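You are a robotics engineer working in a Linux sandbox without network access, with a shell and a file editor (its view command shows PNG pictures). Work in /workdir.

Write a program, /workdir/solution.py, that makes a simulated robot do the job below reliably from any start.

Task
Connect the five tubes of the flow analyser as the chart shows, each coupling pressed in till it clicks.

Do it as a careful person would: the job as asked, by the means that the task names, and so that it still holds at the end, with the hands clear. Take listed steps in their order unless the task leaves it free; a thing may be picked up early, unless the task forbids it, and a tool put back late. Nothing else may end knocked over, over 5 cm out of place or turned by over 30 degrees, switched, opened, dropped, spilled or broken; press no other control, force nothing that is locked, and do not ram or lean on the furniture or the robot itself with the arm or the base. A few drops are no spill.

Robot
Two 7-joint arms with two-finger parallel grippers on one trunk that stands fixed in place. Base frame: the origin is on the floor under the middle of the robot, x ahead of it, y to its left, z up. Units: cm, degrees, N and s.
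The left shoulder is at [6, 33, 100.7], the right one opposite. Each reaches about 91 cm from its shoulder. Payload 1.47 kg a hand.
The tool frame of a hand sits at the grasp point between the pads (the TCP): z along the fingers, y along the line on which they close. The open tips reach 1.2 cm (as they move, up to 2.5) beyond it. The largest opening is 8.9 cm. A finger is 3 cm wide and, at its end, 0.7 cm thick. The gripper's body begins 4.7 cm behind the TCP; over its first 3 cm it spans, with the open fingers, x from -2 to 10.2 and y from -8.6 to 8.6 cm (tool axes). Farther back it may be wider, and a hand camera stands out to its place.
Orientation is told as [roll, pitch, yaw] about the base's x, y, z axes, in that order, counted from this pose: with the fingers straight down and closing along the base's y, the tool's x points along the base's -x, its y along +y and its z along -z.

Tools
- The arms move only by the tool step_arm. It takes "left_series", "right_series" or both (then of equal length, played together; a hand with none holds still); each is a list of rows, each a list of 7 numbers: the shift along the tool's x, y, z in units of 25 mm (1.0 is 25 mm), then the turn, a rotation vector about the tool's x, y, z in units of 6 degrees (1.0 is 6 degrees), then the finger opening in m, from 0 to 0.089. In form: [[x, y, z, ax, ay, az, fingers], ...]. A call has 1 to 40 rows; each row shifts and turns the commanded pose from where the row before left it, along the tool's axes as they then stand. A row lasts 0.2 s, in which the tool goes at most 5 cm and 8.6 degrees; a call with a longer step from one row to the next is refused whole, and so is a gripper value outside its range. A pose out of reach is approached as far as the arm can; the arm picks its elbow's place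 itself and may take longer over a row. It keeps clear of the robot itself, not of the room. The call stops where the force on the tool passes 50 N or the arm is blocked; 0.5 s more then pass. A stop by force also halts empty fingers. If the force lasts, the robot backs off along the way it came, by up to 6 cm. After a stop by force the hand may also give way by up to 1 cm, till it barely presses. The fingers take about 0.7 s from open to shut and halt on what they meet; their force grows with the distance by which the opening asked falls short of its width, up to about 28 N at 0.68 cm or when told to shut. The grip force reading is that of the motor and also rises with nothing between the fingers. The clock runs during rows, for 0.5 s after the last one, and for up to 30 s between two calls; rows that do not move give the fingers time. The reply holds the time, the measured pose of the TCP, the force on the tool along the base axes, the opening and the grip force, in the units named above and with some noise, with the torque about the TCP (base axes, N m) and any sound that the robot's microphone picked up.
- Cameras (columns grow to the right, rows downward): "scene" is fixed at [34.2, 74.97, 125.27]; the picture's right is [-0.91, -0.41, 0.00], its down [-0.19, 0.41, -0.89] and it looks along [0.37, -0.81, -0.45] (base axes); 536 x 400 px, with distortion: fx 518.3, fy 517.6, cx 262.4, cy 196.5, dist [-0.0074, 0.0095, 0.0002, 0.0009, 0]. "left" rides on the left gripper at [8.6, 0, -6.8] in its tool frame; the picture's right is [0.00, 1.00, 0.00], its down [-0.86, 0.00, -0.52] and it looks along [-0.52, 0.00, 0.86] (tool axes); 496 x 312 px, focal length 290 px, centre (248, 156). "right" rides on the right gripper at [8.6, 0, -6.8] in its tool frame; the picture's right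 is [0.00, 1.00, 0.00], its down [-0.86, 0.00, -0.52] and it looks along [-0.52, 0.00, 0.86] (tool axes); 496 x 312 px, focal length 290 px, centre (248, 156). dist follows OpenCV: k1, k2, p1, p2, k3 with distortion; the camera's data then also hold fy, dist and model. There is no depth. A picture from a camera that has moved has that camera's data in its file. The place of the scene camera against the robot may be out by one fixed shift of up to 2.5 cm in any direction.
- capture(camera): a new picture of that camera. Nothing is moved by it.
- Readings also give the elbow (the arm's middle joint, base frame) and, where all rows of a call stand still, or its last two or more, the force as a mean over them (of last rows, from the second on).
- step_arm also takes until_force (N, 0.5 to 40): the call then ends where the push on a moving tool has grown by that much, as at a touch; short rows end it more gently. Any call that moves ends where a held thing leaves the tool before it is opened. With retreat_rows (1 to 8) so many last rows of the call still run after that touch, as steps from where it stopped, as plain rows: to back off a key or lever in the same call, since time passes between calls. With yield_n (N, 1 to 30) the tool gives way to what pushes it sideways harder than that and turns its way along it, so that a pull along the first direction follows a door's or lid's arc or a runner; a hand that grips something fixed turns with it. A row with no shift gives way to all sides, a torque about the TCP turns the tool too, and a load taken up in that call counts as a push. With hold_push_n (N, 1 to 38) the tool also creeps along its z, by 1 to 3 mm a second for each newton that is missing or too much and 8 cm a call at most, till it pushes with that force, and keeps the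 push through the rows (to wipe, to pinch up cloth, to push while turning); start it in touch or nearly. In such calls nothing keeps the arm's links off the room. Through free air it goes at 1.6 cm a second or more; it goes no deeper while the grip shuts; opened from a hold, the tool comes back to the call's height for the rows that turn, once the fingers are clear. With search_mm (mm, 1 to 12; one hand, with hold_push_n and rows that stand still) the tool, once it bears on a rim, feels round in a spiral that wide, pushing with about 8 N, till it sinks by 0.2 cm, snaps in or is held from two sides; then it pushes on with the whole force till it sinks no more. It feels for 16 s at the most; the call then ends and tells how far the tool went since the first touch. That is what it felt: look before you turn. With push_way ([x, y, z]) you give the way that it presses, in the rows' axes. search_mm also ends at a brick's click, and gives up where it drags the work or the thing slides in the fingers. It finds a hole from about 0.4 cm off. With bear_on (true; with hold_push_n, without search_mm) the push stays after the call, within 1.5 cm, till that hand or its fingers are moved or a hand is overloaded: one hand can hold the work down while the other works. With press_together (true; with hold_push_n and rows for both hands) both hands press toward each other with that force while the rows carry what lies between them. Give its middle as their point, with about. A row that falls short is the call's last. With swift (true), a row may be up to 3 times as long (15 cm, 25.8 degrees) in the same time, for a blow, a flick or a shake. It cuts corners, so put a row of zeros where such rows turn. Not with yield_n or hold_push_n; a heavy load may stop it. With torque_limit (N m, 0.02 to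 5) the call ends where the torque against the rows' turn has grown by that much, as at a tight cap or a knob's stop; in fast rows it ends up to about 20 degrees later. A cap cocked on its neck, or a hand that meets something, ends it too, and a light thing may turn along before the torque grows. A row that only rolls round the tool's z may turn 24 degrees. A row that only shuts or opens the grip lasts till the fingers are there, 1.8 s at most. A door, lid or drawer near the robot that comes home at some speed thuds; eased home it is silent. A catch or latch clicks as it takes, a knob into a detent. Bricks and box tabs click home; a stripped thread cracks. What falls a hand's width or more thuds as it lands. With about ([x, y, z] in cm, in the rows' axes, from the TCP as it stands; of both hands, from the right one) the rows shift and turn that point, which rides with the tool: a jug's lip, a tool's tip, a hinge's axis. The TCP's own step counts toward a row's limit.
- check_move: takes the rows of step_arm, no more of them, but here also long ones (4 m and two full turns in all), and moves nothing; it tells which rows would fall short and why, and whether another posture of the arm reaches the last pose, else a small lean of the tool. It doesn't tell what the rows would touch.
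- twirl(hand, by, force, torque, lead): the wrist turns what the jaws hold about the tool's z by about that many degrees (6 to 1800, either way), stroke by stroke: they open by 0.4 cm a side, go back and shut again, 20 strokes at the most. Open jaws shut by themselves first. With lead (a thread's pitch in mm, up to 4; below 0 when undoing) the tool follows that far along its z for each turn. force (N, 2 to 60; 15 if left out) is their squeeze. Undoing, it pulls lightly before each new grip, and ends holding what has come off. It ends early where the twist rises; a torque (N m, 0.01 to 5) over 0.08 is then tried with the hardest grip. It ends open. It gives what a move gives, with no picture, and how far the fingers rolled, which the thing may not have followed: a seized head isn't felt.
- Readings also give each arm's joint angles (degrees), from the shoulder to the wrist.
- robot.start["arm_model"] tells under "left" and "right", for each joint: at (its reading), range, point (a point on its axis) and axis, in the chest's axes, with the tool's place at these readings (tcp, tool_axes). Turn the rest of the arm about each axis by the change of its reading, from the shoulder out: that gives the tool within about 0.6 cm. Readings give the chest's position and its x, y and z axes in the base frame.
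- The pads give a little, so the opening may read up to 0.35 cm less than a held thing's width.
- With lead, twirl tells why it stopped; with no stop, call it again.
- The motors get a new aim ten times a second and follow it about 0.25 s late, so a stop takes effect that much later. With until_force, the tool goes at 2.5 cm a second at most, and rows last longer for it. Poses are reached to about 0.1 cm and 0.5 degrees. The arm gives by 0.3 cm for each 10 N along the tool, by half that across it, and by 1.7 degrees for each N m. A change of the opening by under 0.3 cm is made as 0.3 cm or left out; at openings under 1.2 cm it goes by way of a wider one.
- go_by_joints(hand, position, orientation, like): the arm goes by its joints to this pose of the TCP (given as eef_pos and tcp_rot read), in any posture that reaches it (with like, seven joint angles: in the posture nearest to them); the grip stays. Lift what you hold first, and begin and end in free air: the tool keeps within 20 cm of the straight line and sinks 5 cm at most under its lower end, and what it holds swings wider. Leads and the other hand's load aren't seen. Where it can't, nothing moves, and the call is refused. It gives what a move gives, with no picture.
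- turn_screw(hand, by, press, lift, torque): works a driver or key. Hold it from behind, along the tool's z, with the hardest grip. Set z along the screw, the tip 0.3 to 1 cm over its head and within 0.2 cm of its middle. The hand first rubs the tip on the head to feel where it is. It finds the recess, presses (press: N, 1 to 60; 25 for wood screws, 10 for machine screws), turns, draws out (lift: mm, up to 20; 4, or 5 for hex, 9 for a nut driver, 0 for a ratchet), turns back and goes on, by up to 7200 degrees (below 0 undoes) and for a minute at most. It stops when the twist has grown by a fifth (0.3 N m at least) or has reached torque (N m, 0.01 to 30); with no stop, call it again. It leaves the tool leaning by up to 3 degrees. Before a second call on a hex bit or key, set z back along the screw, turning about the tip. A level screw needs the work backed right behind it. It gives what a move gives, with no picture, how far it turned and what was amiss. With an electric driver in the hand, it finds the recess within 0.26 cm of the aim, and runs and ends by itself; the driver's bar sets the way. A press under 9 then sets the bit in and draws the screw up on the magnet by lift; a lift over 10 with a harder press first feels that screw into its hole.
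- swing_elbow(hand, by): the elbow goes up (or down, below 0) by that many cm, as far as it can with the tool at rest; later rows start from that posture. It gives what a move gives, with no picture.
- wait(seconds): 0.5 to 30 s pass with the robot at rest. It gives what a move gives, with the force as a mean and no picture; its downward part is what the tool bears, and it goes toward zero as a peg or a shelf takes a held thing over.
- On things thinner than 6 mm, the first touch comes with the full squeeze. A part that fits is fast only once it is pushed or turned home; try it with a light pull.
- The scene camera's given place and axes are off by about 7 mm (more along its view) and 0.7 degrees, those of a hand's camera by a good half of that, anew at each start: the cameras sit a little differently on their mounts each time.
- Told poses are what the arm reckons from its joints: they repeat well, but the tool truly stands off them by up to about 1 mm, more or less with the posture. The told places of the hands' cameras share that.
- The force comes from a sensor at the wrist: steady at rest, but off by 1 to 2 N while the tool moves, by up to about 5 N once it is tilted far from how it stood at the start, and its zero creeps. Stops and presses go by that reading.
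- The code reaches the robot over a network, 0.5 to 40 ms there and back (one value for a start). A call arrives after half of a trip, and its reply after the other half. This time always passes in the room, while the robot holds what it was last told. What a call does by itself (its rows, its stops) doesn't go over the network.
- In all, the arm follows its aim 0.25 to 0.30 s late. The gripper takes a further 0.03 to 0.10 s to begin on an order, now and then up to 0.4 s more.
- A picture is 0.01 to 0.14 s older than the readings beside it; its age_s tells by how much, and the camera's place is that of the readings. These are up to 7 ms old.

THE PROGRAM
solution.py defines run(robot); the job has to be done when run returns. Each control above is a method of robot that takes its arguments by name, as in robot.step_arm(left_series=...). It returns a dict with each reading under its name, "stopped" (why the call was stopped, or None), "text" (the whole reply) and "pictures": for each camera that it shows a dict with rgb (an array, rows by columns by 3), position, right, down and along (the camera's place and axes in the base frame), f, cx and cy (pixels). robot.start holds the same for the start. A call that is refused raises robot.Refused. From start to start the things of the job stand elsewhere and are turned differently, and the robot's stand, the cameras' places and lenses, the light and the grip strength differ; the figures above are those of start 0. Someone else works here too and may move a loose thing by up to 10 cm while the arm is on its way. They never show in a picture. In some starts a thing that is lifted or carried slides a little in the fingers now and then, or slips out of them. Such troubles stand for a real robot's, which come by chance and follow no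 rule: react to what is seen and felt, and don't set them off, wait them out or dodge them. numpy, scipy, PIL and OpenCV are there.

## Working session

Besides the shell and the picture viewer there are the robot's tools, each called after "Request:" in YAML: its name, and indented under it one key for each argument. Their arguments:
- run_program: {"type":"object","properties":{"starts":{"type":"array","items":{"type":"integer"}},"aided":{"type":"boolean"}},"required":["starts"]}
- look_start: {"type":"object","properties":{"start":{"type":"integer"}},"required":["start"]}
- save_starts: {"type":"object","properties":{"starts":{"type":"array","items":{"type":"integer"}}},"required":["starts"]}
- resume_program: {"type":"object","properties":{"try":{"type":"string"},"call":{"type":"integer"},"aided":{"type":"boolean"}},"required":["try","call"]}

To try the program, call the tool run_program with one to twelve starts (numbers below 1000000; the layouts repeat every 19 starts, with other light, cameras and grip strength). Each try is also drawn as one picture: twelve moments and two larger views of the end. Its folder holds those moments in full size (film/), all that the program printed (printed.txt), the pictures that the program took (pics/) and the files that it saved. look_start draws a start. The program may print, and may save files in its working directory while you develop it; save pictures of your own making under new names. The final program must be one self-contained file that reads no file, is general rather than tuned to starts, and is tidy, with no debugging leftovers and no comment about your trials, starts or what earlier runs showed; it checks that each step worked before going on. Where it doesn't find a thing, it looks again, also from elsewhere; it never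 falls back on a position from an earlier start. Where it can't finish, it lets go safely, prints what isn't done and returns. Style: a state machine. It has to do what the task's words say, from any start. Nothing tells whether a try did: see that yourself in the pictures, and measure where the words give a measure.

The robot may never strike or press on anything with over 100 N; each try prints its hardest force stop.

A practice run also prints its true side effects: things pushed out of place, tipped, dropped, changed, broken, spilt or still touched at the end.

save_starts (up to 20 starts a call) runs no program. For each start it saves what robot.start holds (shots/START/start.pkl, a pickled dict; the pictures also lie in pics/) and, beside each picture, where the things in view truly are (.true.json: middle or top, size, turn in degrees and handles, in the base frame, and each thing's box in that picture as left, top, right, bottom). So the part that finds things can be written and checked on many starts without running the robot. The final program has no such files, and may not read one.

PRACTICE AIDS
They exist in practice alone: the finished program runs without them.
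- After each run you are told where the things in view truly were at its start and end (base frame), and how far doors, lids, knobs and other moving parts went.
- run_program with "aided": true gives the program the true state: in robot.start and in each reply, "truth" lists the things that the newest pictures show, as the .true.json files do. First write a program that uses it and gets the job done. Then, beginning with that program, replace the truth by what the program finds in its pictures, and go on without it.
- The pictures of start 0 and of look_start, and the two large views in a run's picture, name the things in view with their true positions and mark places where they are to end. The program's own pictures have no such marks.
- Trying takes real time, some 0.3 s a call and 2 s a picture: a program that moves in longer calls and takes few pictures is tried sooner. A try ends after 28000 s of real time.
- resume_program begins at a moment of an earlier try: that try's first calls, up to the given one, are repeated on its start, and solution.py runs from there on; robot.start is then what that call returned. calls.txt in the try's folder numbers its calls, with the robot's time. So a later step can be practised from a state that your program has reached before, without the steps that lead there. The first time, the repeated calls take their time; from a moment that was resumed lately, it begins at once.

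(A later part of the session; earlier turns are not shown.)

```bash
cd /workdir && ls && wc -l src/*.py
```

```text
base.py
calls.py
dbg.sh
dev.py
ed.py
fake.py
hs.py
lg.py
mk.py
off.py
old
pic.py
pics
runs
shots
show.py
solution.py
src
start0
t_a.py
t_cal.py
t_cam.py
t_col.py
t_fit.py
t_gj.py
t_hand.py
t_hand2.py
t_null.py
t_o.py
t_or2.py
t_ori.py
t_pinch.py
t_reach.py
t_tr.py
t_why.py
tools.py
v
x_survey.py
    62 src/00_head.py
   100 src/10_math.py
   181 src/20_arm.py
   226 src/30_rig.py
   115 src/40_view.py
   167 src/45_analyser.py
   208 src/50_tubes.py
   254 src/55_couplings.py
   666 src/60_job.py
  1979 total
```

```bash
cd /workdir && cat src/00_head.py src/10_math.py src/20_arm.py
```

```text
"""Connects the five tubes of the flow analyser as its chart shows.

One hand pinches a tube and lifts it, so that its couplings hang free. The other hand takes
each coupling by its top end, sets it over its port and presses it in till it clicks.
Lengths are in cm and angles in radians, unless a name says otherwise.
"""
import itertools

import cv2
import numpy as np
from scipy import ndimage, sparse
from scipy.optimize import least_squares
from scipy.sparse.csgraph import connected_components, dijkstra, minimum_spanning_tree
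from scipy.spatial import cKDTree
from scipy.spatial.transform import Rotation

HANDS = ("left", "right")
OTHER = {"left": "right", "right": "left"}
SIDE = {"left": 1.0, "right": -1.0}
COLOURS = ("red", "orange", "yellow", "green", "blue")
X, Y, UP = np.eye(3)

# The analyser, measured from the middle of its row of ports (back, left, up).
PORT_PITCH = 4.0
PORTS = np.array([[0.0, (4.5 - k) * PORT_PITCH, 0.0] for k in range(10)])
TABLE_LEVEL, TABLE_EDGE = -5.0, -13.5
FIXTURES = {
    "table": ((TABLE_EDGE - 2, -50, -80), (70, 50, TABLE_LEVEL)),
    "wall": ((-100, -200, -80), (100, -51, 150)),
    "cabinet": ((0, 52, -80), (100, 200, 150)),
    "case": ((-2.75, -20.8, -6), (14.0, 20.8, 0)),
    "pump": ((6.5, 10.5, -1), (13.5, 17.5, 1.8)),
    "coil": ((8.8, -6.5, -1), (11.5, 6.5, 2.3)),
    "heater and cell": ((7.0, -19.9, -1), (13.0, -8.4, 2.6)),
    "left rail": ((-3.0, 25.2, -6), (24.3, 27.7, -2.9)),
    "right rail": ((-1.0, -27.7, -6), (16.8, -25.2, -2.9)),
    "feet": ((4.5, -23.3, -6), (6.9, 23.3, -4.5)),
    "left rail's feet": ((-5.0, 25.2, -6), (26.3, 27.7, -4.5)),
    "right rail's feet": ((-3.0, -27.7, -6), (19.0, -25.2, -4.5)),
}
GROUNDS = ["table", "case", "left rail", "right rail"]

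# The chart, measured from the middle of its row of dots (into the board, left, up its slope).
CHART_PITCH, CHART_LEAN = 3.78, np.radians(30)
CHART_BOARD = (0, -21.2, -14.6), (12, 21.2, 16)

# A coupling, measured from the middle of its body, and its tube.
BODY_HALF, BODY_RADIUS, TIP_OFFSET = 1.5, 0.75, 2.75
SPIGOT_OFFSET, SPIGOT_REACH = 0.15, 1.35
TUBE_LENGTH, TUBE_RADIUS = 30.0, 0.19
SEATED_DEPTH = 1.15

# The hand, in its tool frame.
FINGER_TIP = 2.47
CAMERA_AT = np.array([8.6, 0.0, -6.8])
CAMERA_AXES = np.array([[0.0, -0.856, -0.517], [1.0, 0.0, 0.0], [0.0, -0.517, 0.856]])
FINGERS_DOWN = np.diag([-1.0, 1.0, -1.0])


class Setback(Exception):
    """A step didn't work out, and the job has to take stock."""


# ---------------------------------------------------------------- geometry

def norm(v):
    return np.linalg.norm(v, axis=-1)


def unit(v):
    v = np.asarray(v, float)
    return v / (norm(v)[..., None] + 1e-12)


def rotation(vector):
    return Rotation.from_rotvec(np.array(vector, float)).as_matrix()


def about(axis, angle):
    return rotation(np.multiply.outer(angle, axis))


def tipping(a, b):
    """The least rotation that takes the direction a to the direction b."""
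    normal = np.cross(a, b)
    return rotation(unit(normal) * np.arctan2(norm(normal), (a * b).sum(-1))[..., None])


def apply(frame, v):
    return np.einsum("...ij,...j->...i", frame, v)


def turn_between(a, b):
    """The rotation vector, in base axes, that takes the frame a to the frame b."""
    return Rotation.from_matrix(b @ np.swapaxes(a, -1, -2)).as_rotvec()


def heading(angle):
    return np.stack([np.cos(angle), np.sin(angle), np.zeros_like(angle)], axis=-1)


def bearing(v):
    return np.arctan2(v[..., 1], v[..., 0])


def wrap(angle):
    return (angle + np.pi) % (2 * np.pi) - np.pi


def frame_from(z, x):
    """The frame with this z axis whose x axis is as near to x as can be."""
    z = unit(z)
    x = unit(x - (x * z).sum(-1, keepdims=True) * z)
    z = np.broadcast_to(z, x.shape)
    return np.stack([x, np.cross(z, x), z], axis=-1)


def frame_from_angles(degrees):
    return Rotation.from_euler("xyz", degrees, degrees=True).as_matrix() @ FINGERS_DOWN


def angles_from_frame(frame):
    m = frame @ FINGERS_DOWN
    roll = np.arctan2(m[2, 1], m[2, 2])
    m = m @ rotation([-roll, 0, 0])
    return np.degrees([roll, np.arctan2(-m[2, 0], m[2, 2]), np.arctan2(-m[0, 1], m[1, 1])])


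def camera_pose(eye, target, top):
    """The tool pose whose camera looks from eye at target, with top upward in the picture."""
    axes = frame_from(np.asarray(target) - eye, -np.asarray(top, float))
    camera = np.stack([-axes[..., 1], axes[..., 0], axes[..., 2]], axis=-1)
    frame = camera @ unit(CAMERA_AXES).T
    return eye - frame @ CAMERA_AT, frame


def pick(poses, index):
    return poses[0][index], poses[1][index]


def backed(pose, distance):
    """The pose this far back along its z."""
    return pose[0] - distance * pose[1][..., 2], pose[1]


def tipped_down(pose, most):
    """The pose, turned about its origin till its z is at most this far from straight down."""
    fingers = pose[1][..., 2]
    excess = np.maximum(0, np.arccos(np.clip(-fingers[..., 2], -1, 1)) - most)
    return pose[0], rotation(unit(np.cross(UP, fingers)) * excess[..., None]) @ pose[1]


def between(start, goal, share, roll=0.0):
    """The pose at this share of the straight way from start to goal, with this roll about its z on the way."""
    turn = turn_between(start[1], goal[1] @ about(UP, -roll))
    return start[0] + share * (goal[0] - start[0]), rotation(share * turn) @ start[1] @ about(UP, share * roll)


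def segment_distance(points, a, b):
    share = np.clip((points - a) @ (b - a) / ((b - a) @ (b - a) + 1e-9), 0, 1)
    return norm(points - a - share[..., None] * (b - a))


# ---------------------------------------------------------------- the arms and the room

def hand_balls(opening):
    """Balls (x, y, z, radius in the tool frame) that fill a hand with this opening."""
    pad, knuckle = opening / 2, 3.9 + 0.45 * opening
    balls = [(9.2, 0, -8.3, 1.9), (6.4, 0, -10.3, 1.3), (-4.0, 0, -10.2, 2.4),
             (0, 0, -16, 4.0), (0, 0, -20, 4.0), (0, 0, -25.5, 4.4)]
    for s in (-1, 1):
        balls += [(0, s * 2.8, -7.3, 2.7), (0, s * 1.8, -12, 3.8), (0, s * knuckle, -4.5, 1.4),
                  (0, s * (pad + knuckle + 0.7) / 2, -2.9, 1.4)]
        for x in (-1, 1):
            balls += [(1.2 * x, s * (pad + 0.33), FINGER_TIP - 0.33, 0.33),
                      (0.9 * x, s * (pad + 0.65), 0.7, 0.65), (0.9 * x, s * (pad + 0.7), -0.9, 0.7)]
    return np.array(balls, float)


def string_of_balls(a, b, radius):
    return np.insert(np.linspace(a, b, 2 + int(norm(b - a) / 2)), 3, radius, axis=1)


def place_balls(balls, pos, frame):
    return pos[..., None, :] + balls[:, :3] @ np.swapaxes(frame, -1, -2)


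class Arm:
    """Kinematics and bulk of one arm, for many postures at a time."""

    LINK_RADII = np.array([6.0, 5.5, 5.5, 5.2, 5.2, 5.0, 5.0, 5.0, 5.0, 4.5, 4.5, 4.8])

    def __init__(self, model, chest, chest_axes):
        base = np.array(chest_axes, float).T
        self.at = np.radians(model["at"])
        self.low, self.high = np.radians(model["range"]).T
        self.point = np.array(model["point"]) @ base.T + chest
        self.axis = unit(np.array(model["axis"]) @ base.T)
        self.skew = np.array([np.cross(np.eye(3), a) for a in self.axis])
        self.tcp = base @ model["tcp"] + chest
        self.frame = Rotation.from_matrix(base @ np.array(model["tool_axes"]).T).as_matrix()
        self.shoulder = self.point[0]
        self.mirror = np.sign(self.axis[0, 2])
        self.roll_sense = np.sign(self.axis[6] @ self.frame[:, 2])

    def forward(self, q):
        """Tool positions, tool frames, and a point and the direction of each joint's axis."""
        n = len(q)
        turn, shift = np.tile(np.eye(3), (n, 1, 1)), np.zeros((n, 3))
        points, axes = np.empty((n, 7, 3)), np.empty((n, 7, 3))
        sin, cos = np.sin(q - self.at)[..., None, None], np.cos(q - self.at)[..., None, None]
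        for i, skew in enumerate(self.skew):
            points[:, i], axes[:, i] = turn @ self.point[i] + shift, turn @ self.axis[i]
            turn = turn @ (np.eye(3) + sin[:, i] * skew + (1 - cos[:, i]) * (skew @ skew))
            shift = points[:, i] - turn @ self.point[i]
        return turn @ self.tcp + shift, turn @ self.frame, points, axes

    def inverse(self, pos, frame, q, steps, swivel=None):
        """Postures near q that reach the poses, and which of them do. The third joint is drawn to swivel."""
        for k in range(steps + 1):
            at, turned, points, axes = self.forward(q)
            error = np.hstack([pos - at, 20 * turn_between(turned, frame)])
            size = norm(error)
            if k == steps:
                return q, size < 0.2
            columns = np.concatenate([np.cross(axes, at[:, None] - points), 20 * axes], axis=2)
            jacobian = columns.transpose(0, 2, 1)
            drift = np.zeros_like(q)
            if swivel is not None and k < steps - 5:
                drift[:, 2] = 0.3 * (swivel - q[:, 2])
            wanted = error[..., None] - jacobian @ drift[..., None]
            damped = jacobian @ columns + (0.1 + size)[:, None, None] * np.eye(6)
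            change = drift + (columns @ np.linalg.solve(damped, wanted))[..., 0]
            change *= np.minimum(1, 0.4 / (np.abs(change).max(axis=1, keepdims=True) + 1e-9))
            q = np.clip(q + change, self.low, self.high)

    def postures(self, pos, frame, swivels=(-55, -25, 0, 30)):
        """Elbow-up postures that reach the poses, and for each the index of its pose."""
        index = np.repeat(np.arange(len(pos)), len(swivels))
        swivel = np.tile(np.radians(swivels), len(pos))
        pos, frame = pos[index], frame[index]
        q = np.tile(np.radians([0.0, 20, 0, 100, 0, 60, 0]), (len(pos), 1))
        q[:, 0] = bearing(pos - 25 * frame[:, :, 2] - self.shoulder) * self.mirror - 0.7 * swivel
        q[:, 2] = swivel
        _, turned, _, axes = self.forward(q)
        x = (tipping(frame[:, :, 2], turned[:, :, 2]) @ frame)[:, :, 0]
        q[:, 6] = np.arctan2((np.cross(turned[:, :, 0], x) * axes[:, 6]).sum(1), (turned[:, :, 0] * x).sum(1))
        q, reached = self.inverse(pos, frame, np.clip(q, self.low, self.high), 32, swivel)
        return q[reached], index[reached]

    def follow(self, q, goal, count, roll=0.0):
        """The postures that straight moves from the postures q to the goals pass through, and which moves are made."""
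        start, way, made = self.forward(q)[:2], [], np.ones(len(q), bool)
        for share in np.arange(1, count + 1) / count:
            after, reached = self.inverse(*between(start, goal, share, roll), q, 4)
            made &= reached & (np.abs(after - q).max(axis=1) < 0.8)
            q = after
            way.append(q)
        return np.stack(way, axis=1), made

    def rolls_to(self, q, frames):
        """The rolls about the tool's z that lead from the postures q to these frames within the last joint's range."""
        now = self.forward(q)[1]
        x = (tipping(now[:, :, 2], frames[..., 2]) @ now)[:, :, 0]
        twist = np.arctan2(-(x * frames[..., 1]).sum(-1), (x * frames[..., 0]).sum(-1))
        return self.roll_sense * (wrap(q[:, 6] + self.roll_sense * twist) - q[:, 6])

    @staticmethod
    def plain(q):
        """Whether each posture is one that a move by the joints is sure to end in: no bent-back wrist, no folded elbow."""
        return (q[..., 5] > np.radians(-15)) & (q[..., 3] < np.radians(146))

    def plainer(self, q):
        """For each posture, the first plain one that the arm comes to as it tips its fingers down."""
        way, _ = self.follow(q, tipped_down(self.forward(q)[:2], 0.3), 6)
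        way = np.concatenate([q[:, None], way], axis=1)
        steady = np.cumsum(np.abs(np.diff(way, axis=1, prepend=way[:, :1])).max(axis=2) > 0.8, axis=1) == 0
        return way[np.arange(len(q)), (self.plain(way) & steady).argmax(axis=1)]

    def awkwardness(self, pos, frame):
        """A rough cost for each tool pose, from where it puts the wrist and how it bends it."""
        fingers = frame[:, :, 2]
        wrist = pos - norm(self.tcp - self.point[5]) * fingers - self.shoulder
        outward = (unit(wrist * [1, 1, 0]) * fingers).sum(-1)
        cost = np.interp(norm(wrist), [28, 38, 57, 65], [12, 0, 0, 12]) + np.interp(fingers[:, 2], [-0.2, 0.3, 1], [0, 2, 8])
        across = -np.sign(self.shoulder[1]) * bearing(wrist)
        return cost + np.interp(outward - fingers[:, 2], [-0.5, 0.6], [10, 0]) + np.interp(across, [0.6, 1.2], [0, 10])

    def strain(self, q):
        """A cost for postures that are near a joint's limit or nearly stretched."""
        room = np.minimum(q - self.low, self.high - q)
        return (np.maximum(0, 1 - room / np.radians([25, 25, 25, 75, 25, 25, 25])) ** 2).sum(-1)

    def balls(self, q, opening):
        """Centres and radii of balls that fill the arm and its hand."""
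        pos, frame, points, axes = self.forward(q)
        shoulder, elbow, wrist = points[:, 0], points[:, 3], points[:, 4]
        out, upper, hinge, fore, flank = (self.mirror * s * axes[:, i] for i, s in zip(range(1, 6), (-1, 1, -1, 1, -1)))
        crook = wrist - 34.25 * fore
        links = [shoulder + 10 * upper - 8 * out, shoulder + 19 * upper, elbow, elbow + 5 * hinge, elbow + 10 * hinge,
                 (elbow + crook) / 2 + 10 * hinge + 5 * fore, crook + 10 * fore + 8 * hinge, crook + 11 * fore,
                 crook + 19 * fore, wrist - 8 * fore + 5 * flank, wrist + 8 * flank, wrist]
        hand = hand_balls(opening)
        centres = np.concatenate([np.stack(links, axis=1), place_balls(hand, pos, frame)], axis=1)
        return centres, np.concatenate([self.LINK_RADII, hand[:, 3]])


class Room:
    """The things that the arms keep clear of, as named boxes."""

    def __init__(self):
        self.boxes = {}

    def put(self, name, low, high, origin=np.zeros(3), axes=np.eye(3)):
        low, high = np.array(low, float), np.array(high, float)
        self.boxes[name] = (origin + axes @ (low + high) / 2, axes, (high - low) / 2)

    def distances(self, points, names=None):
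        """The signed distance of each point from each box, along a new last axis."""
        out = []
        for name in names or self.boxes:
            centre, axes, half = self.boxes[name]
            beyond = np.abs((points - centre) @ axes) - half
            out.append(norm(np.maximum(beyond, 0)) + np.minimum(beyond.max(axis=-1), 0))
        return np.stack(out, axis=-1)

    def hides(self, name, eye, points):
        """Whether this box stands between the eye and each point."""
        centre, axes, half = self.boxes[name]
        start, way = (eye - centre) @ axes, (points - eye) @ axes + 1e-9
        near, far = (-half - start) / way, (half - start) / way
        enters, leaves = np.minimum(near, far).max(axis=-1), np.maximum(near, far).min(axis=-1)
        return (enters < leaves) & (enters < 1) & (leaves > 0)

    def gaps(self, centres, radii, names=None):
        return (self.distances(centres, names) - radii[:, None]).min(axis=-2)


def gap_between(balls, others):
    (a, ra), (b, rb) = balls, others
    squares = (a * a).sum(-1)[..., None] + (b * b).sum(-1)[..., None, :] - 2 * a @ np.swapaxes(b, -1, -2)
    return (np.sqrt(np.maximum(squares, 0)) - ra[:, None] - rb).min(axis=(-1, -2), initial=99)
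```

```bash
cd /workdir && cat src/30_rig.py src/40_view.py
```

```text
# ---------------------------------------------------------------- moving

class Rig:
    """The robot: its readings, and moves that are checked against the room, the other arm and loose things."""

    MARGIN, LEAST_MARGIN = 3.5, 1.5

    def __init__(self, robot):
        self.robot, self.state = robot, robot.start
        chest = np.array(self.state["chest position"])
        self.arms = {h: Arm(self.state["arm_model"][h], chest, self.state["chest axes"]) for h in HANDS}
        self.asked = {h: min(8.9, self.width(h)) for h in HANDS}
        self.cameras = {h: Camera(h) for h in HANDS}
        self.random = np.random.default_rng(0)
        self.room = Room()
        self.room.put("trunk", [-20, -13, -100], [11, 13, 25], chest)
        self.loops = self.loose = np.zeros((0, 4))

    def pose(self, hand):
        return np.array(self.state[hand + "_eef_pos"]), frame_from_angles(self.state[hand + "_tcp_rot"])

    def joints(self, hand, count=1):
        return np.tile(np.radians(self.state[hand + "_joint angles"]), (count, 1))

    def width(self, hand):
        return self.state[hand + "_gripper_width"]

    def heard(self, sound):
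        return sound in str(self.state.get("heard"))

    def balls(self, hand, q=None, opening=None):
        return self.arms[hand].balls(self.joints(hand) if q is None else q, self.asked[hand] if opening is None else opening)

    def room_gaps(self, hand, q, opening=None):
        return self.room.gaps(*self.balls(hand, q, opening))

    def link_gap(self, hand, q):
        """For each posture, the room that the arm has behind its hand."""
        centres, radii = self.balls(hand, q)
        count = len(Arm.LINK_RADII)
        return self.room.gaps(centres[:, :count], radii[:count]).min(axis=1)

    def loops_gap(self, balls):
        return gap_between(balls, (self.loops[:, :3], self.loops[:, 3]))

    def gaps(self, hand, q):
        """For each posture, its distance from each box of the room, from the other arm and, last, from loose things."""
        balls = self.balls(hand, q)
        return np.column_stack([self.room.gaps(*balls), gap_between(balls, self.balls(OTHER[hand])),
                                gap_between(balls, (self.loose[:, :3], self.loose[:, 3])) + 2])

    def look(self, hand):
        picture = self.robot.capture(camera=hand)["pictures"][hand]
        return View(picture, self.cameras[hand], self.pose(hand), self.width(hand))

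    def still_rows(self, hand, count, **options):
        self.state = self.robot.step_arm(**{hand + "_series": [[0] * 6 + [self.asked[hand] / 100]] * count}, **options)

    def fingers(self, hand, opening):
        if opening != self.asked[hand]:
            self.asked[hand] = opening
            self.still_rows(hand, 2)

    def shut(self, hand):
        """Shuts a hand that should be empty; if something is between its fingers, draws back from that first."""
        for _ in range(3):
            self.fingers(hand, 0)
            if self.width(hand) < 0.12:
                break
            self.let_go(hand, 3.5)

    def let_go(self, hand, opening):
        """Opens the hand and draws it clear."""
        self.fingers(hand, opening)
        self.withdraw(hand, 9)
        self.unbend(hand)

    def glide(self, goals, rolls=None, step=3.0, turn=0.12, **options):
        """Moves the hands in straight lines to their goals, in steps of this size. Tells whether they got there."""
        starts, rolls = {h: self.pose(h) for h in goals}, {**dict.fromkeys(HANDS, 0.0), **(rolls or {})}
        spans = [max(norm(goal[0] - starts[h][0]) / step,
                     (norm(turn_between(starts[h][1], goal[1] @ about(UP, -rolls[h]))) + abs(rolls[h])) / turn)
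                 for h, goal in goals.items()]
        count = max(1, int(np.ceil(max(spans))))
        series = {}
        for hand, goal in goals.items():
            pos, frame = map(np.array, zip(*(between(starts[hand], goal, k / count, rolls[hand]) for k in range(count + 1))))
            to_tool = np.swapaxes(frame[:-1], 1, 2)
            shift = apply(to_tool, np.diff(pos, axis=0)) / 2.5
            spin = apply(to_tool, turn_between(frame[:-1], frame[1:])) / np.radians(6)
            series[hand + "_series"] = np.column_stack([shift, spin, np.full(count, self.asked[hand] / 100)])
        for first in range(0, count, 40):
            self.state = self.robot.step_arm(**{k: v[first:first + 40].tolist() for k, v in series.items()}, **options)
            if self.state["stopped"] or "out of reach" in self.state["text"]:
                return False
        return all(self.is_at(h, goal) for h, goal in goals.items())

    def is_at(self, hand, goal):
        pos, frame = self.pose(hand)
        return norm(pos - goal[0]) < 0.7 and norm(turn_between(frame, goal[1])) < 0.06

    def glides(self, hand, goals, roll=0.0, count=8, alone=True):
        """The postures along straight moves from here to these goals, and a cost for each: infinite if it isn't clear."""
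        arm = self.arms[hand]
        way, made = arm.follow(self.joints(hand, len(goals[0])), goals, count, roll)
        cost, heeded = np.full(len(made), np.inf), np.s_[:, :-1 if alone else -2]
        if made.any():
            now = self.gaps(hand, self.joints(hand))[heeded]
            gaps = self.gaps(hand, way[made].reshape(-1, 7))[heeded].reshape(made.sum(), count, -1)
            clear = (gaps > np.minimum(self.LEAST_MARGIN, now - 0.3)).all(axis=(1, 2))
            strain = arm.strain(way[made])
            tight = np.maximum(0, self.MARGIN - gaps[:, count // 2:].min(axis=(1, 2)))
            cost[made] = np.where(clear, 4 * strain[:, -1] + 2 * strain.max(axis=1) + tight, np.inf)
        return way, cost

    def withdraw(self, hand, distance):
        """Draws the hand back along its fingers, as far as it can up to this distance."""
        pos, frame = self.pose(hand)
        shifts = distance * (self.random.normal(0, 0.2, (60, 3)) - frame[:, 2]) * self.random.uniform(0.3, 1, (60, 1))
        shifts[0] = -distance * frame[:, 2]
        _, cost = self.glides(hand, (pos + shifts, frame), count=3)
        if cost.min() < np.inf:
            self.glide({hand: (pos + shifts[np.argmin(cost + norm(shifts - shifts[0]))], frame)}, until_force=6)

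    def unbend(self, hand):
        """Tips the fingers down, if the wrist is bent back."""
        if not Arm.plain(self.joints(hand))[0]:
            pos, frame = self.pose(hand)
            shifts = self.random.normal(0, 3, (100, 3))
            goals = tipped_down((pos + shifts, np.tile(frame, (100, 1, 1))), self.random.uniform(0.3, 1.2, 100))
            way, cost = self.glides(hand, goals, count=5)
            cost += 0.3 * norm(shifts) + 20 * ~Arm.plain(way[:, -1])
            if cost.min() < np.inf:
                self.glide({hand: pick(goals, cost.argmin())})

    def reach(self, hand, pos, frame, cost):
        """Takes the hand through free air to the best of these poses. Tells whether it could."""
        q, index = self.arms[hand].postures(pos, frame)
        gap = self.gaps(hand, q).min(axis=1)
        total = cost[index] + 4 * self.arms[hand].strain(q) + 0.4 * norm(q - self.joints(hand))
        total += 0.3 * np.maximum(0, self.MARGIN + 4 - gap)
        fit = (gap > self.MARGIN) & Arm.plain(q)
        return any(self.travel(hand, q[i]) for i in [i for i in np.argsort(total) if fit[i]][:6])

    def route(self, hand, goal):
        """Postures that lead clear of everything from the present one to the goal, or None."""
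        arm, start = self.arms[hand], self.joints(hand)[0]
        needed = np.minimum(self.MARGIN, self.gaps(hand, np.array([start, goal])).min(axis=0) - 0.15)

        def clear(a, b):
            way = np.linspace(a, b, 3 + int(np.abs(b - a) @ [14, 14, 10, 10, 6, 6, 3]))
            return (self.gaps(hand, way) > needed).all()

        if clear(start, goal):
            return [goal]
        ahead, behind = [], []
        for spread in (0.15, 0.3, 0.5, 0.8):
            vias = start + self.random.uniform(0, 1, (150, 1)) * (goal - start)
            vias = np.clip(vias + self.random.normal(0, spread, vias.shape), arm.low + 0.1, arm.high - 0.1)
            vias = vias[(self.gaps(hand, vias) > needed + 1).all(axis=1) & Arm.plain(vias)]
            for via in sorted(vias, key=lambda v: norm(v - start) + norm(v - goal))[:50]:
                first, second = clear(start, via), clear(via, goal)
                if first and second:
                    return [via, goal]
                ahead += [via] * int(first)
                behind += [via] * int(second)
        pairs = sorted(itertools.product(ahead, behind), key=lambda pair: norm(pair[0] - pair[1]))
        return next(([a, b, goal] for a, b in pairs[:100] if clear(a, b)), None)

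    def travel(self, hand, goal):
        """Takes the arm to this posture by its joints. Tells whether there was a way."""
        way = self.route(hand, goal)
        return way is not None and all(self.swing(hand, q) for q in way)

    def swing(self, hand, goal, depth=0):
        """One straight move of the joints, halved where the tool would sweep too wide or the robot declines."""
        start = self.joints(hand)[0]
        pos, frame, _, _ = self.arms[hand].forward(np.linspace(start, goal, 13))
        sag = min(pos[0, 2], pos[-1, 2]) - pos[:, 2].min()
        if depth == 3 or (segment_distance(pos, pos[0], pos[-1]).max() < 12 and sag < 3):
            try:
                self.state = self.robot.go_by_joints(hand=hand, position=pos[-1].tolist(), like=np.degrees(goal).tolist(),
                                                     orientation=angles_from_frame(frame[-1]).tolist())
            except self.robot.Refused:
                if depth == 3:
                    return False
            else:
                if self.state["stopped"]:
                    raise Setback(f"the {hand} arm was stopped on its way")
                return True
        return all(self.swing(hand, q, depth + 1) for q in ((start + goal) / 2, goal))

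    def look_from(self, hand, eye, target, scatter=4.0):
        """A view of the target from near this eye, or None."""
        count = 120
        shifts = self.random.normal(0, scatter, (count, 3)) * self.random.uniform(0, 1.5, (count, 1))
        swings = self.random.normal(0, 0.4, count)
        poses = camera_pose(eye + shifts, target, heading(swings) + 0.3 * UP)
        return self.look(hand) if self.reach(hand, *poses, norm(shifts) / 2 + np.abs(swings)) else None

    def look_round(self, hand, target, distance, earlier):
        """A view of the target from this distance and from another side than the earlier views, or None."""
        count = 200
        rise = self.random.uniform(0.05, 0.9, count)[:, None]
        sides = bearing(self.arms[hand].shoulder - target) + self.random.uniform(-1.1, 1.1, count)
        ways = np.cos(rise) * heading(sides) + np.sin(rise) * UP
        eyes = target + distance * ways
        cost = np.zeros(count)
        for view in earlier:
            cost += 25 * np.maximum(0, 0.6 - norm(ways - unit(view.eye - target)))
        centres, radii = self.balls(OTHER[hand])
        sight = np.linspace(target + 4 * ways, eyes, 10, axis=1)
        cost += 3 * np.maximum(0, 3 - gap_between((sight, np.zeros(10)), (centres[0], radii)))
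        poses = camera_pose(eyes, target - 0.12 * distance * UP, UP)
        return self.look(hand) if self.reach(hand, *poses, cost) else None

    def park(self, hand):
        """Takes the hand out of the way, high up beside the robot's chest."""
        home = self.arms[hand].shoulder + [36, -4 * SIDE[hand], 10]
        if norm(self.pose(hand)[0] - home) > 8:
            shifts = self.random.normal(0, 3, (60, 3))
            frames = frame_from(self.random.normal(0, 0.2, (60, 3)) + [0.7, 0, -0.7], UP)
            if not self.reach(hand, home + shifts, frames, norm(shifts) / 2):
                raise Setback(f"the {hand} hand can't get out of the way")

# ---------------------------------------------------------------- pictures

HUES = {"red": (-20, 12), "orange": (12, 34), "yellow": (34, 70), "green": (100, 175), "blue": (219, 255)}


class Camera:
    """What has been learnt of a hand's camera: its colour cast, and how it sits on its mount (shift, turn)."""

    def __init__(self, hand):
        self.hand, self.gains, self.mount = hand, None, np.zeros(6)

    def balanced(self, rgb):
        rgb = rgb.astype(np.float32)
        if self.gains is None:
            grey = rgb[(rgb.min(axis=2) > 40) & (rgb.max(axis=2) < 245)]
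            self.gains = 120 / np.median(grey) / np.median(grey / grey.mean(axis=1, keepdims=True), axis=0)
        return (rgb * self.gains / 255).astype(np.float32)


class View:
    """One picture of a hand's camera, with its place and its colours sorted."""

    def __init__(self, picture, camera, tool, opening):
        self.camera, self.tool, self.opening = camera, tool, opening
        self.told_eye = np.array(picture["position"], float)
        axes = np.column_stack([picture["right"], picture["down"], picture["along"]])
        self.told_axes = Rotation.from_matrix(axes).as_matrix()
        self.focal, self.centre = picture["f"], np.array([picture["cx"], picture["cy"]]) - 0.5
        self.rgb = camera.balanced(picture["rgb"])
        self.grey = self.rgb.mean(axis=2)
        self.size = np.array(self.grey.shape[::-1])
        self.hue, self.saturation, self.chroma = self.tints(0.6)
        vivid = (self.saturation > 0.22) & (self.chroma > 0.075)
        vivid &= self.chroma > 0.45 * cv2.dilate(self.chroma, np.ones((3, 3)))
        self.masks = {c: vivid & (self.hue >= low) & (self.hue < high) for c, (low, high) in HUES.items()}
        red, yellow = (cv2.dilate(cv2.erode(self.masks[c].astype(np.uint8), np.ones((2, 2))), np.ones((7, 7)))
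                       for c in ("red", "yellow"))
        self.masks["orange"] &= red & yellow == 0
        self.vivid = np.any(list(self.masks.values()), axis=0)
        self.cache = {}
        self.settle()
        self.fingers = self.finger_mask().astype(np.float32)

    def tints(self, blur):
        """Maps of hue (in degrees, from -60), saturation and chroma."""
        hue, saturation, value = cv2.split(cv2.cvtColor(cv2.GaussianBlur(self.rgb, (0, 0), blur), cv2.COLOR_RGB2HSV))
        return (hue + 60) % 360 - 60, saturation, saturation * value

    def settle(self):
        """Takes over the camera's present calibration."""
        self.eye = self.told_eye + self.told_axes @ self.camera.mount[:3]
        self.axes = self.told_axes @ rotation(self.camera.mount[3:])

    def project(self, points):
        local = (points - self.eye) @ self.axes
        depth = np.maximum(local[..., 2], 1e-3)
        return local[..., :2] / depth[..., None] * self.focal + self.centre, depth

    def rays(self, pixels):
        flat = (np.asarray(pixels, float) - self.centre) / self.focal
        return np.concatenate([flat, np.ones_like(flat[..., :1])], axis=-1) @ self.axes.T

    def on_level(self, pixels, level):
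        rays = self.rays(pixels)
        return self.eye + rays * ((level - self.eye[2]) / np.minimum(rays[..., 2], -1e-3))[..., None]

    def shows(self, pixels):
        return ((pixels > 1) & (pixels < self.size - 2)).all(axis=-1)

    @staticmethod
    def sample(image, pixels):
        flat = pixels.reshape(-1, 2)
        return ndimage.map_coordinates(image, flat.T[::-1], order=1, mode="nearest").reshape(pixels.shape[:-1])

    def ridges(self, colour):
        """Maps of the depth inside this colour's mask, of nearness to its middle line, and of where it could hide."""
        if colour not in self.cache:
            mask = self.masks[colour].astype(np.uint8)
            inside = cv2.distanceTransform(mask, cv2.DIST_L2, 5)
            smooth = cv2.GaussianBlur(inside, (0, 0), 1.1)
            middle = smooth / np.maximum(cv2.dilate(smooth, np.ones((5, 5))), 0.3)
            covered = cv2.dilate((self.vivid & (mask == 0)).astype(np.uint8), np.ones((3, 3)))
            self.cache[colour] = cv2.dilate(inside, np.ones((3, 3))), middle, np.maximum(covered, self.fingers)
        return self.cache[colour]

    def edges(self, colour):
        """A map of how far each pixel lies outside the things of this colour, below 0 inside them, even in deep shade."""
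        if ("edges", colour) not in self.cache:
            (hue, saturation, chroma), (low, high) = self.tints(1.2), HUES[colour]
            shaded = (hue >= low - 6) & (hue < high + 6) & (saturation > 0.36) & (chroma > 0.022) & (chroma < 0.12)
            shaded &= chroma > 0.4 * cv2.dilate(chroma, np.ones((5, 5)))
            mask = (self.masks[colour] | shaded).astype(np.uint8)
            inside, outside = (cv2.distanceTransform(m, cv2.DIST_L2, 5) for m in (mask, 1 - mask))
            self.cache["edges", colour] = cv2.GaussianBlur(np.minimum(outside, 99) - inside + mask - 0.5, (0, 0), 0.7)
        return self.cache["edges", colour]

    def tint(self, colour):
        """A map of the saturation of whatever has about this colour."""
        low, high = HUES[colour]
        return self.saturation * (self.hue > low - 10) * (self.hue < high + 10) * np.minimum(1, self.chroma / 0.025)

    def finger_mask(self, margin=0.35):
        """The pixels that the hand's own fingers hide."""
        mask, pad = np.zeros(self.grey.shape, np.uint8), self.opening / 2
        knuckle = 5.2 + 0.45 * self.opening
        parts = [((FINGER_TIP, pad + 0.65), (1.3, pad + 0.65)), ((1.4, pad + 1.4), (-1.5, pad + 1.6)),
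                 ((-1.2, pad + 2.2), (-4.0, knuckle))]
        for side, part in itertools.product((-1, 1), parts):
            corners = [(x * (1.5 + margin), side * y, z + margin)
                       for z, outer in part for x in (-1, 1) for y in (pad - margin, outer + margin)]
            pixels, _ = self.project(self.tool[0] + np.array(corners) @ self.tool[1].T)
            cv2.fillConvexPoly(mask, cv2.convexHull(np.clip(pixels, -2000, 2000).astype(np.int32)), 1)
        return (mask > 0) & (cv2.dilate((self.grey < 0.27).astype(np.uint8), np.ones((5, 5))) > 0)
```

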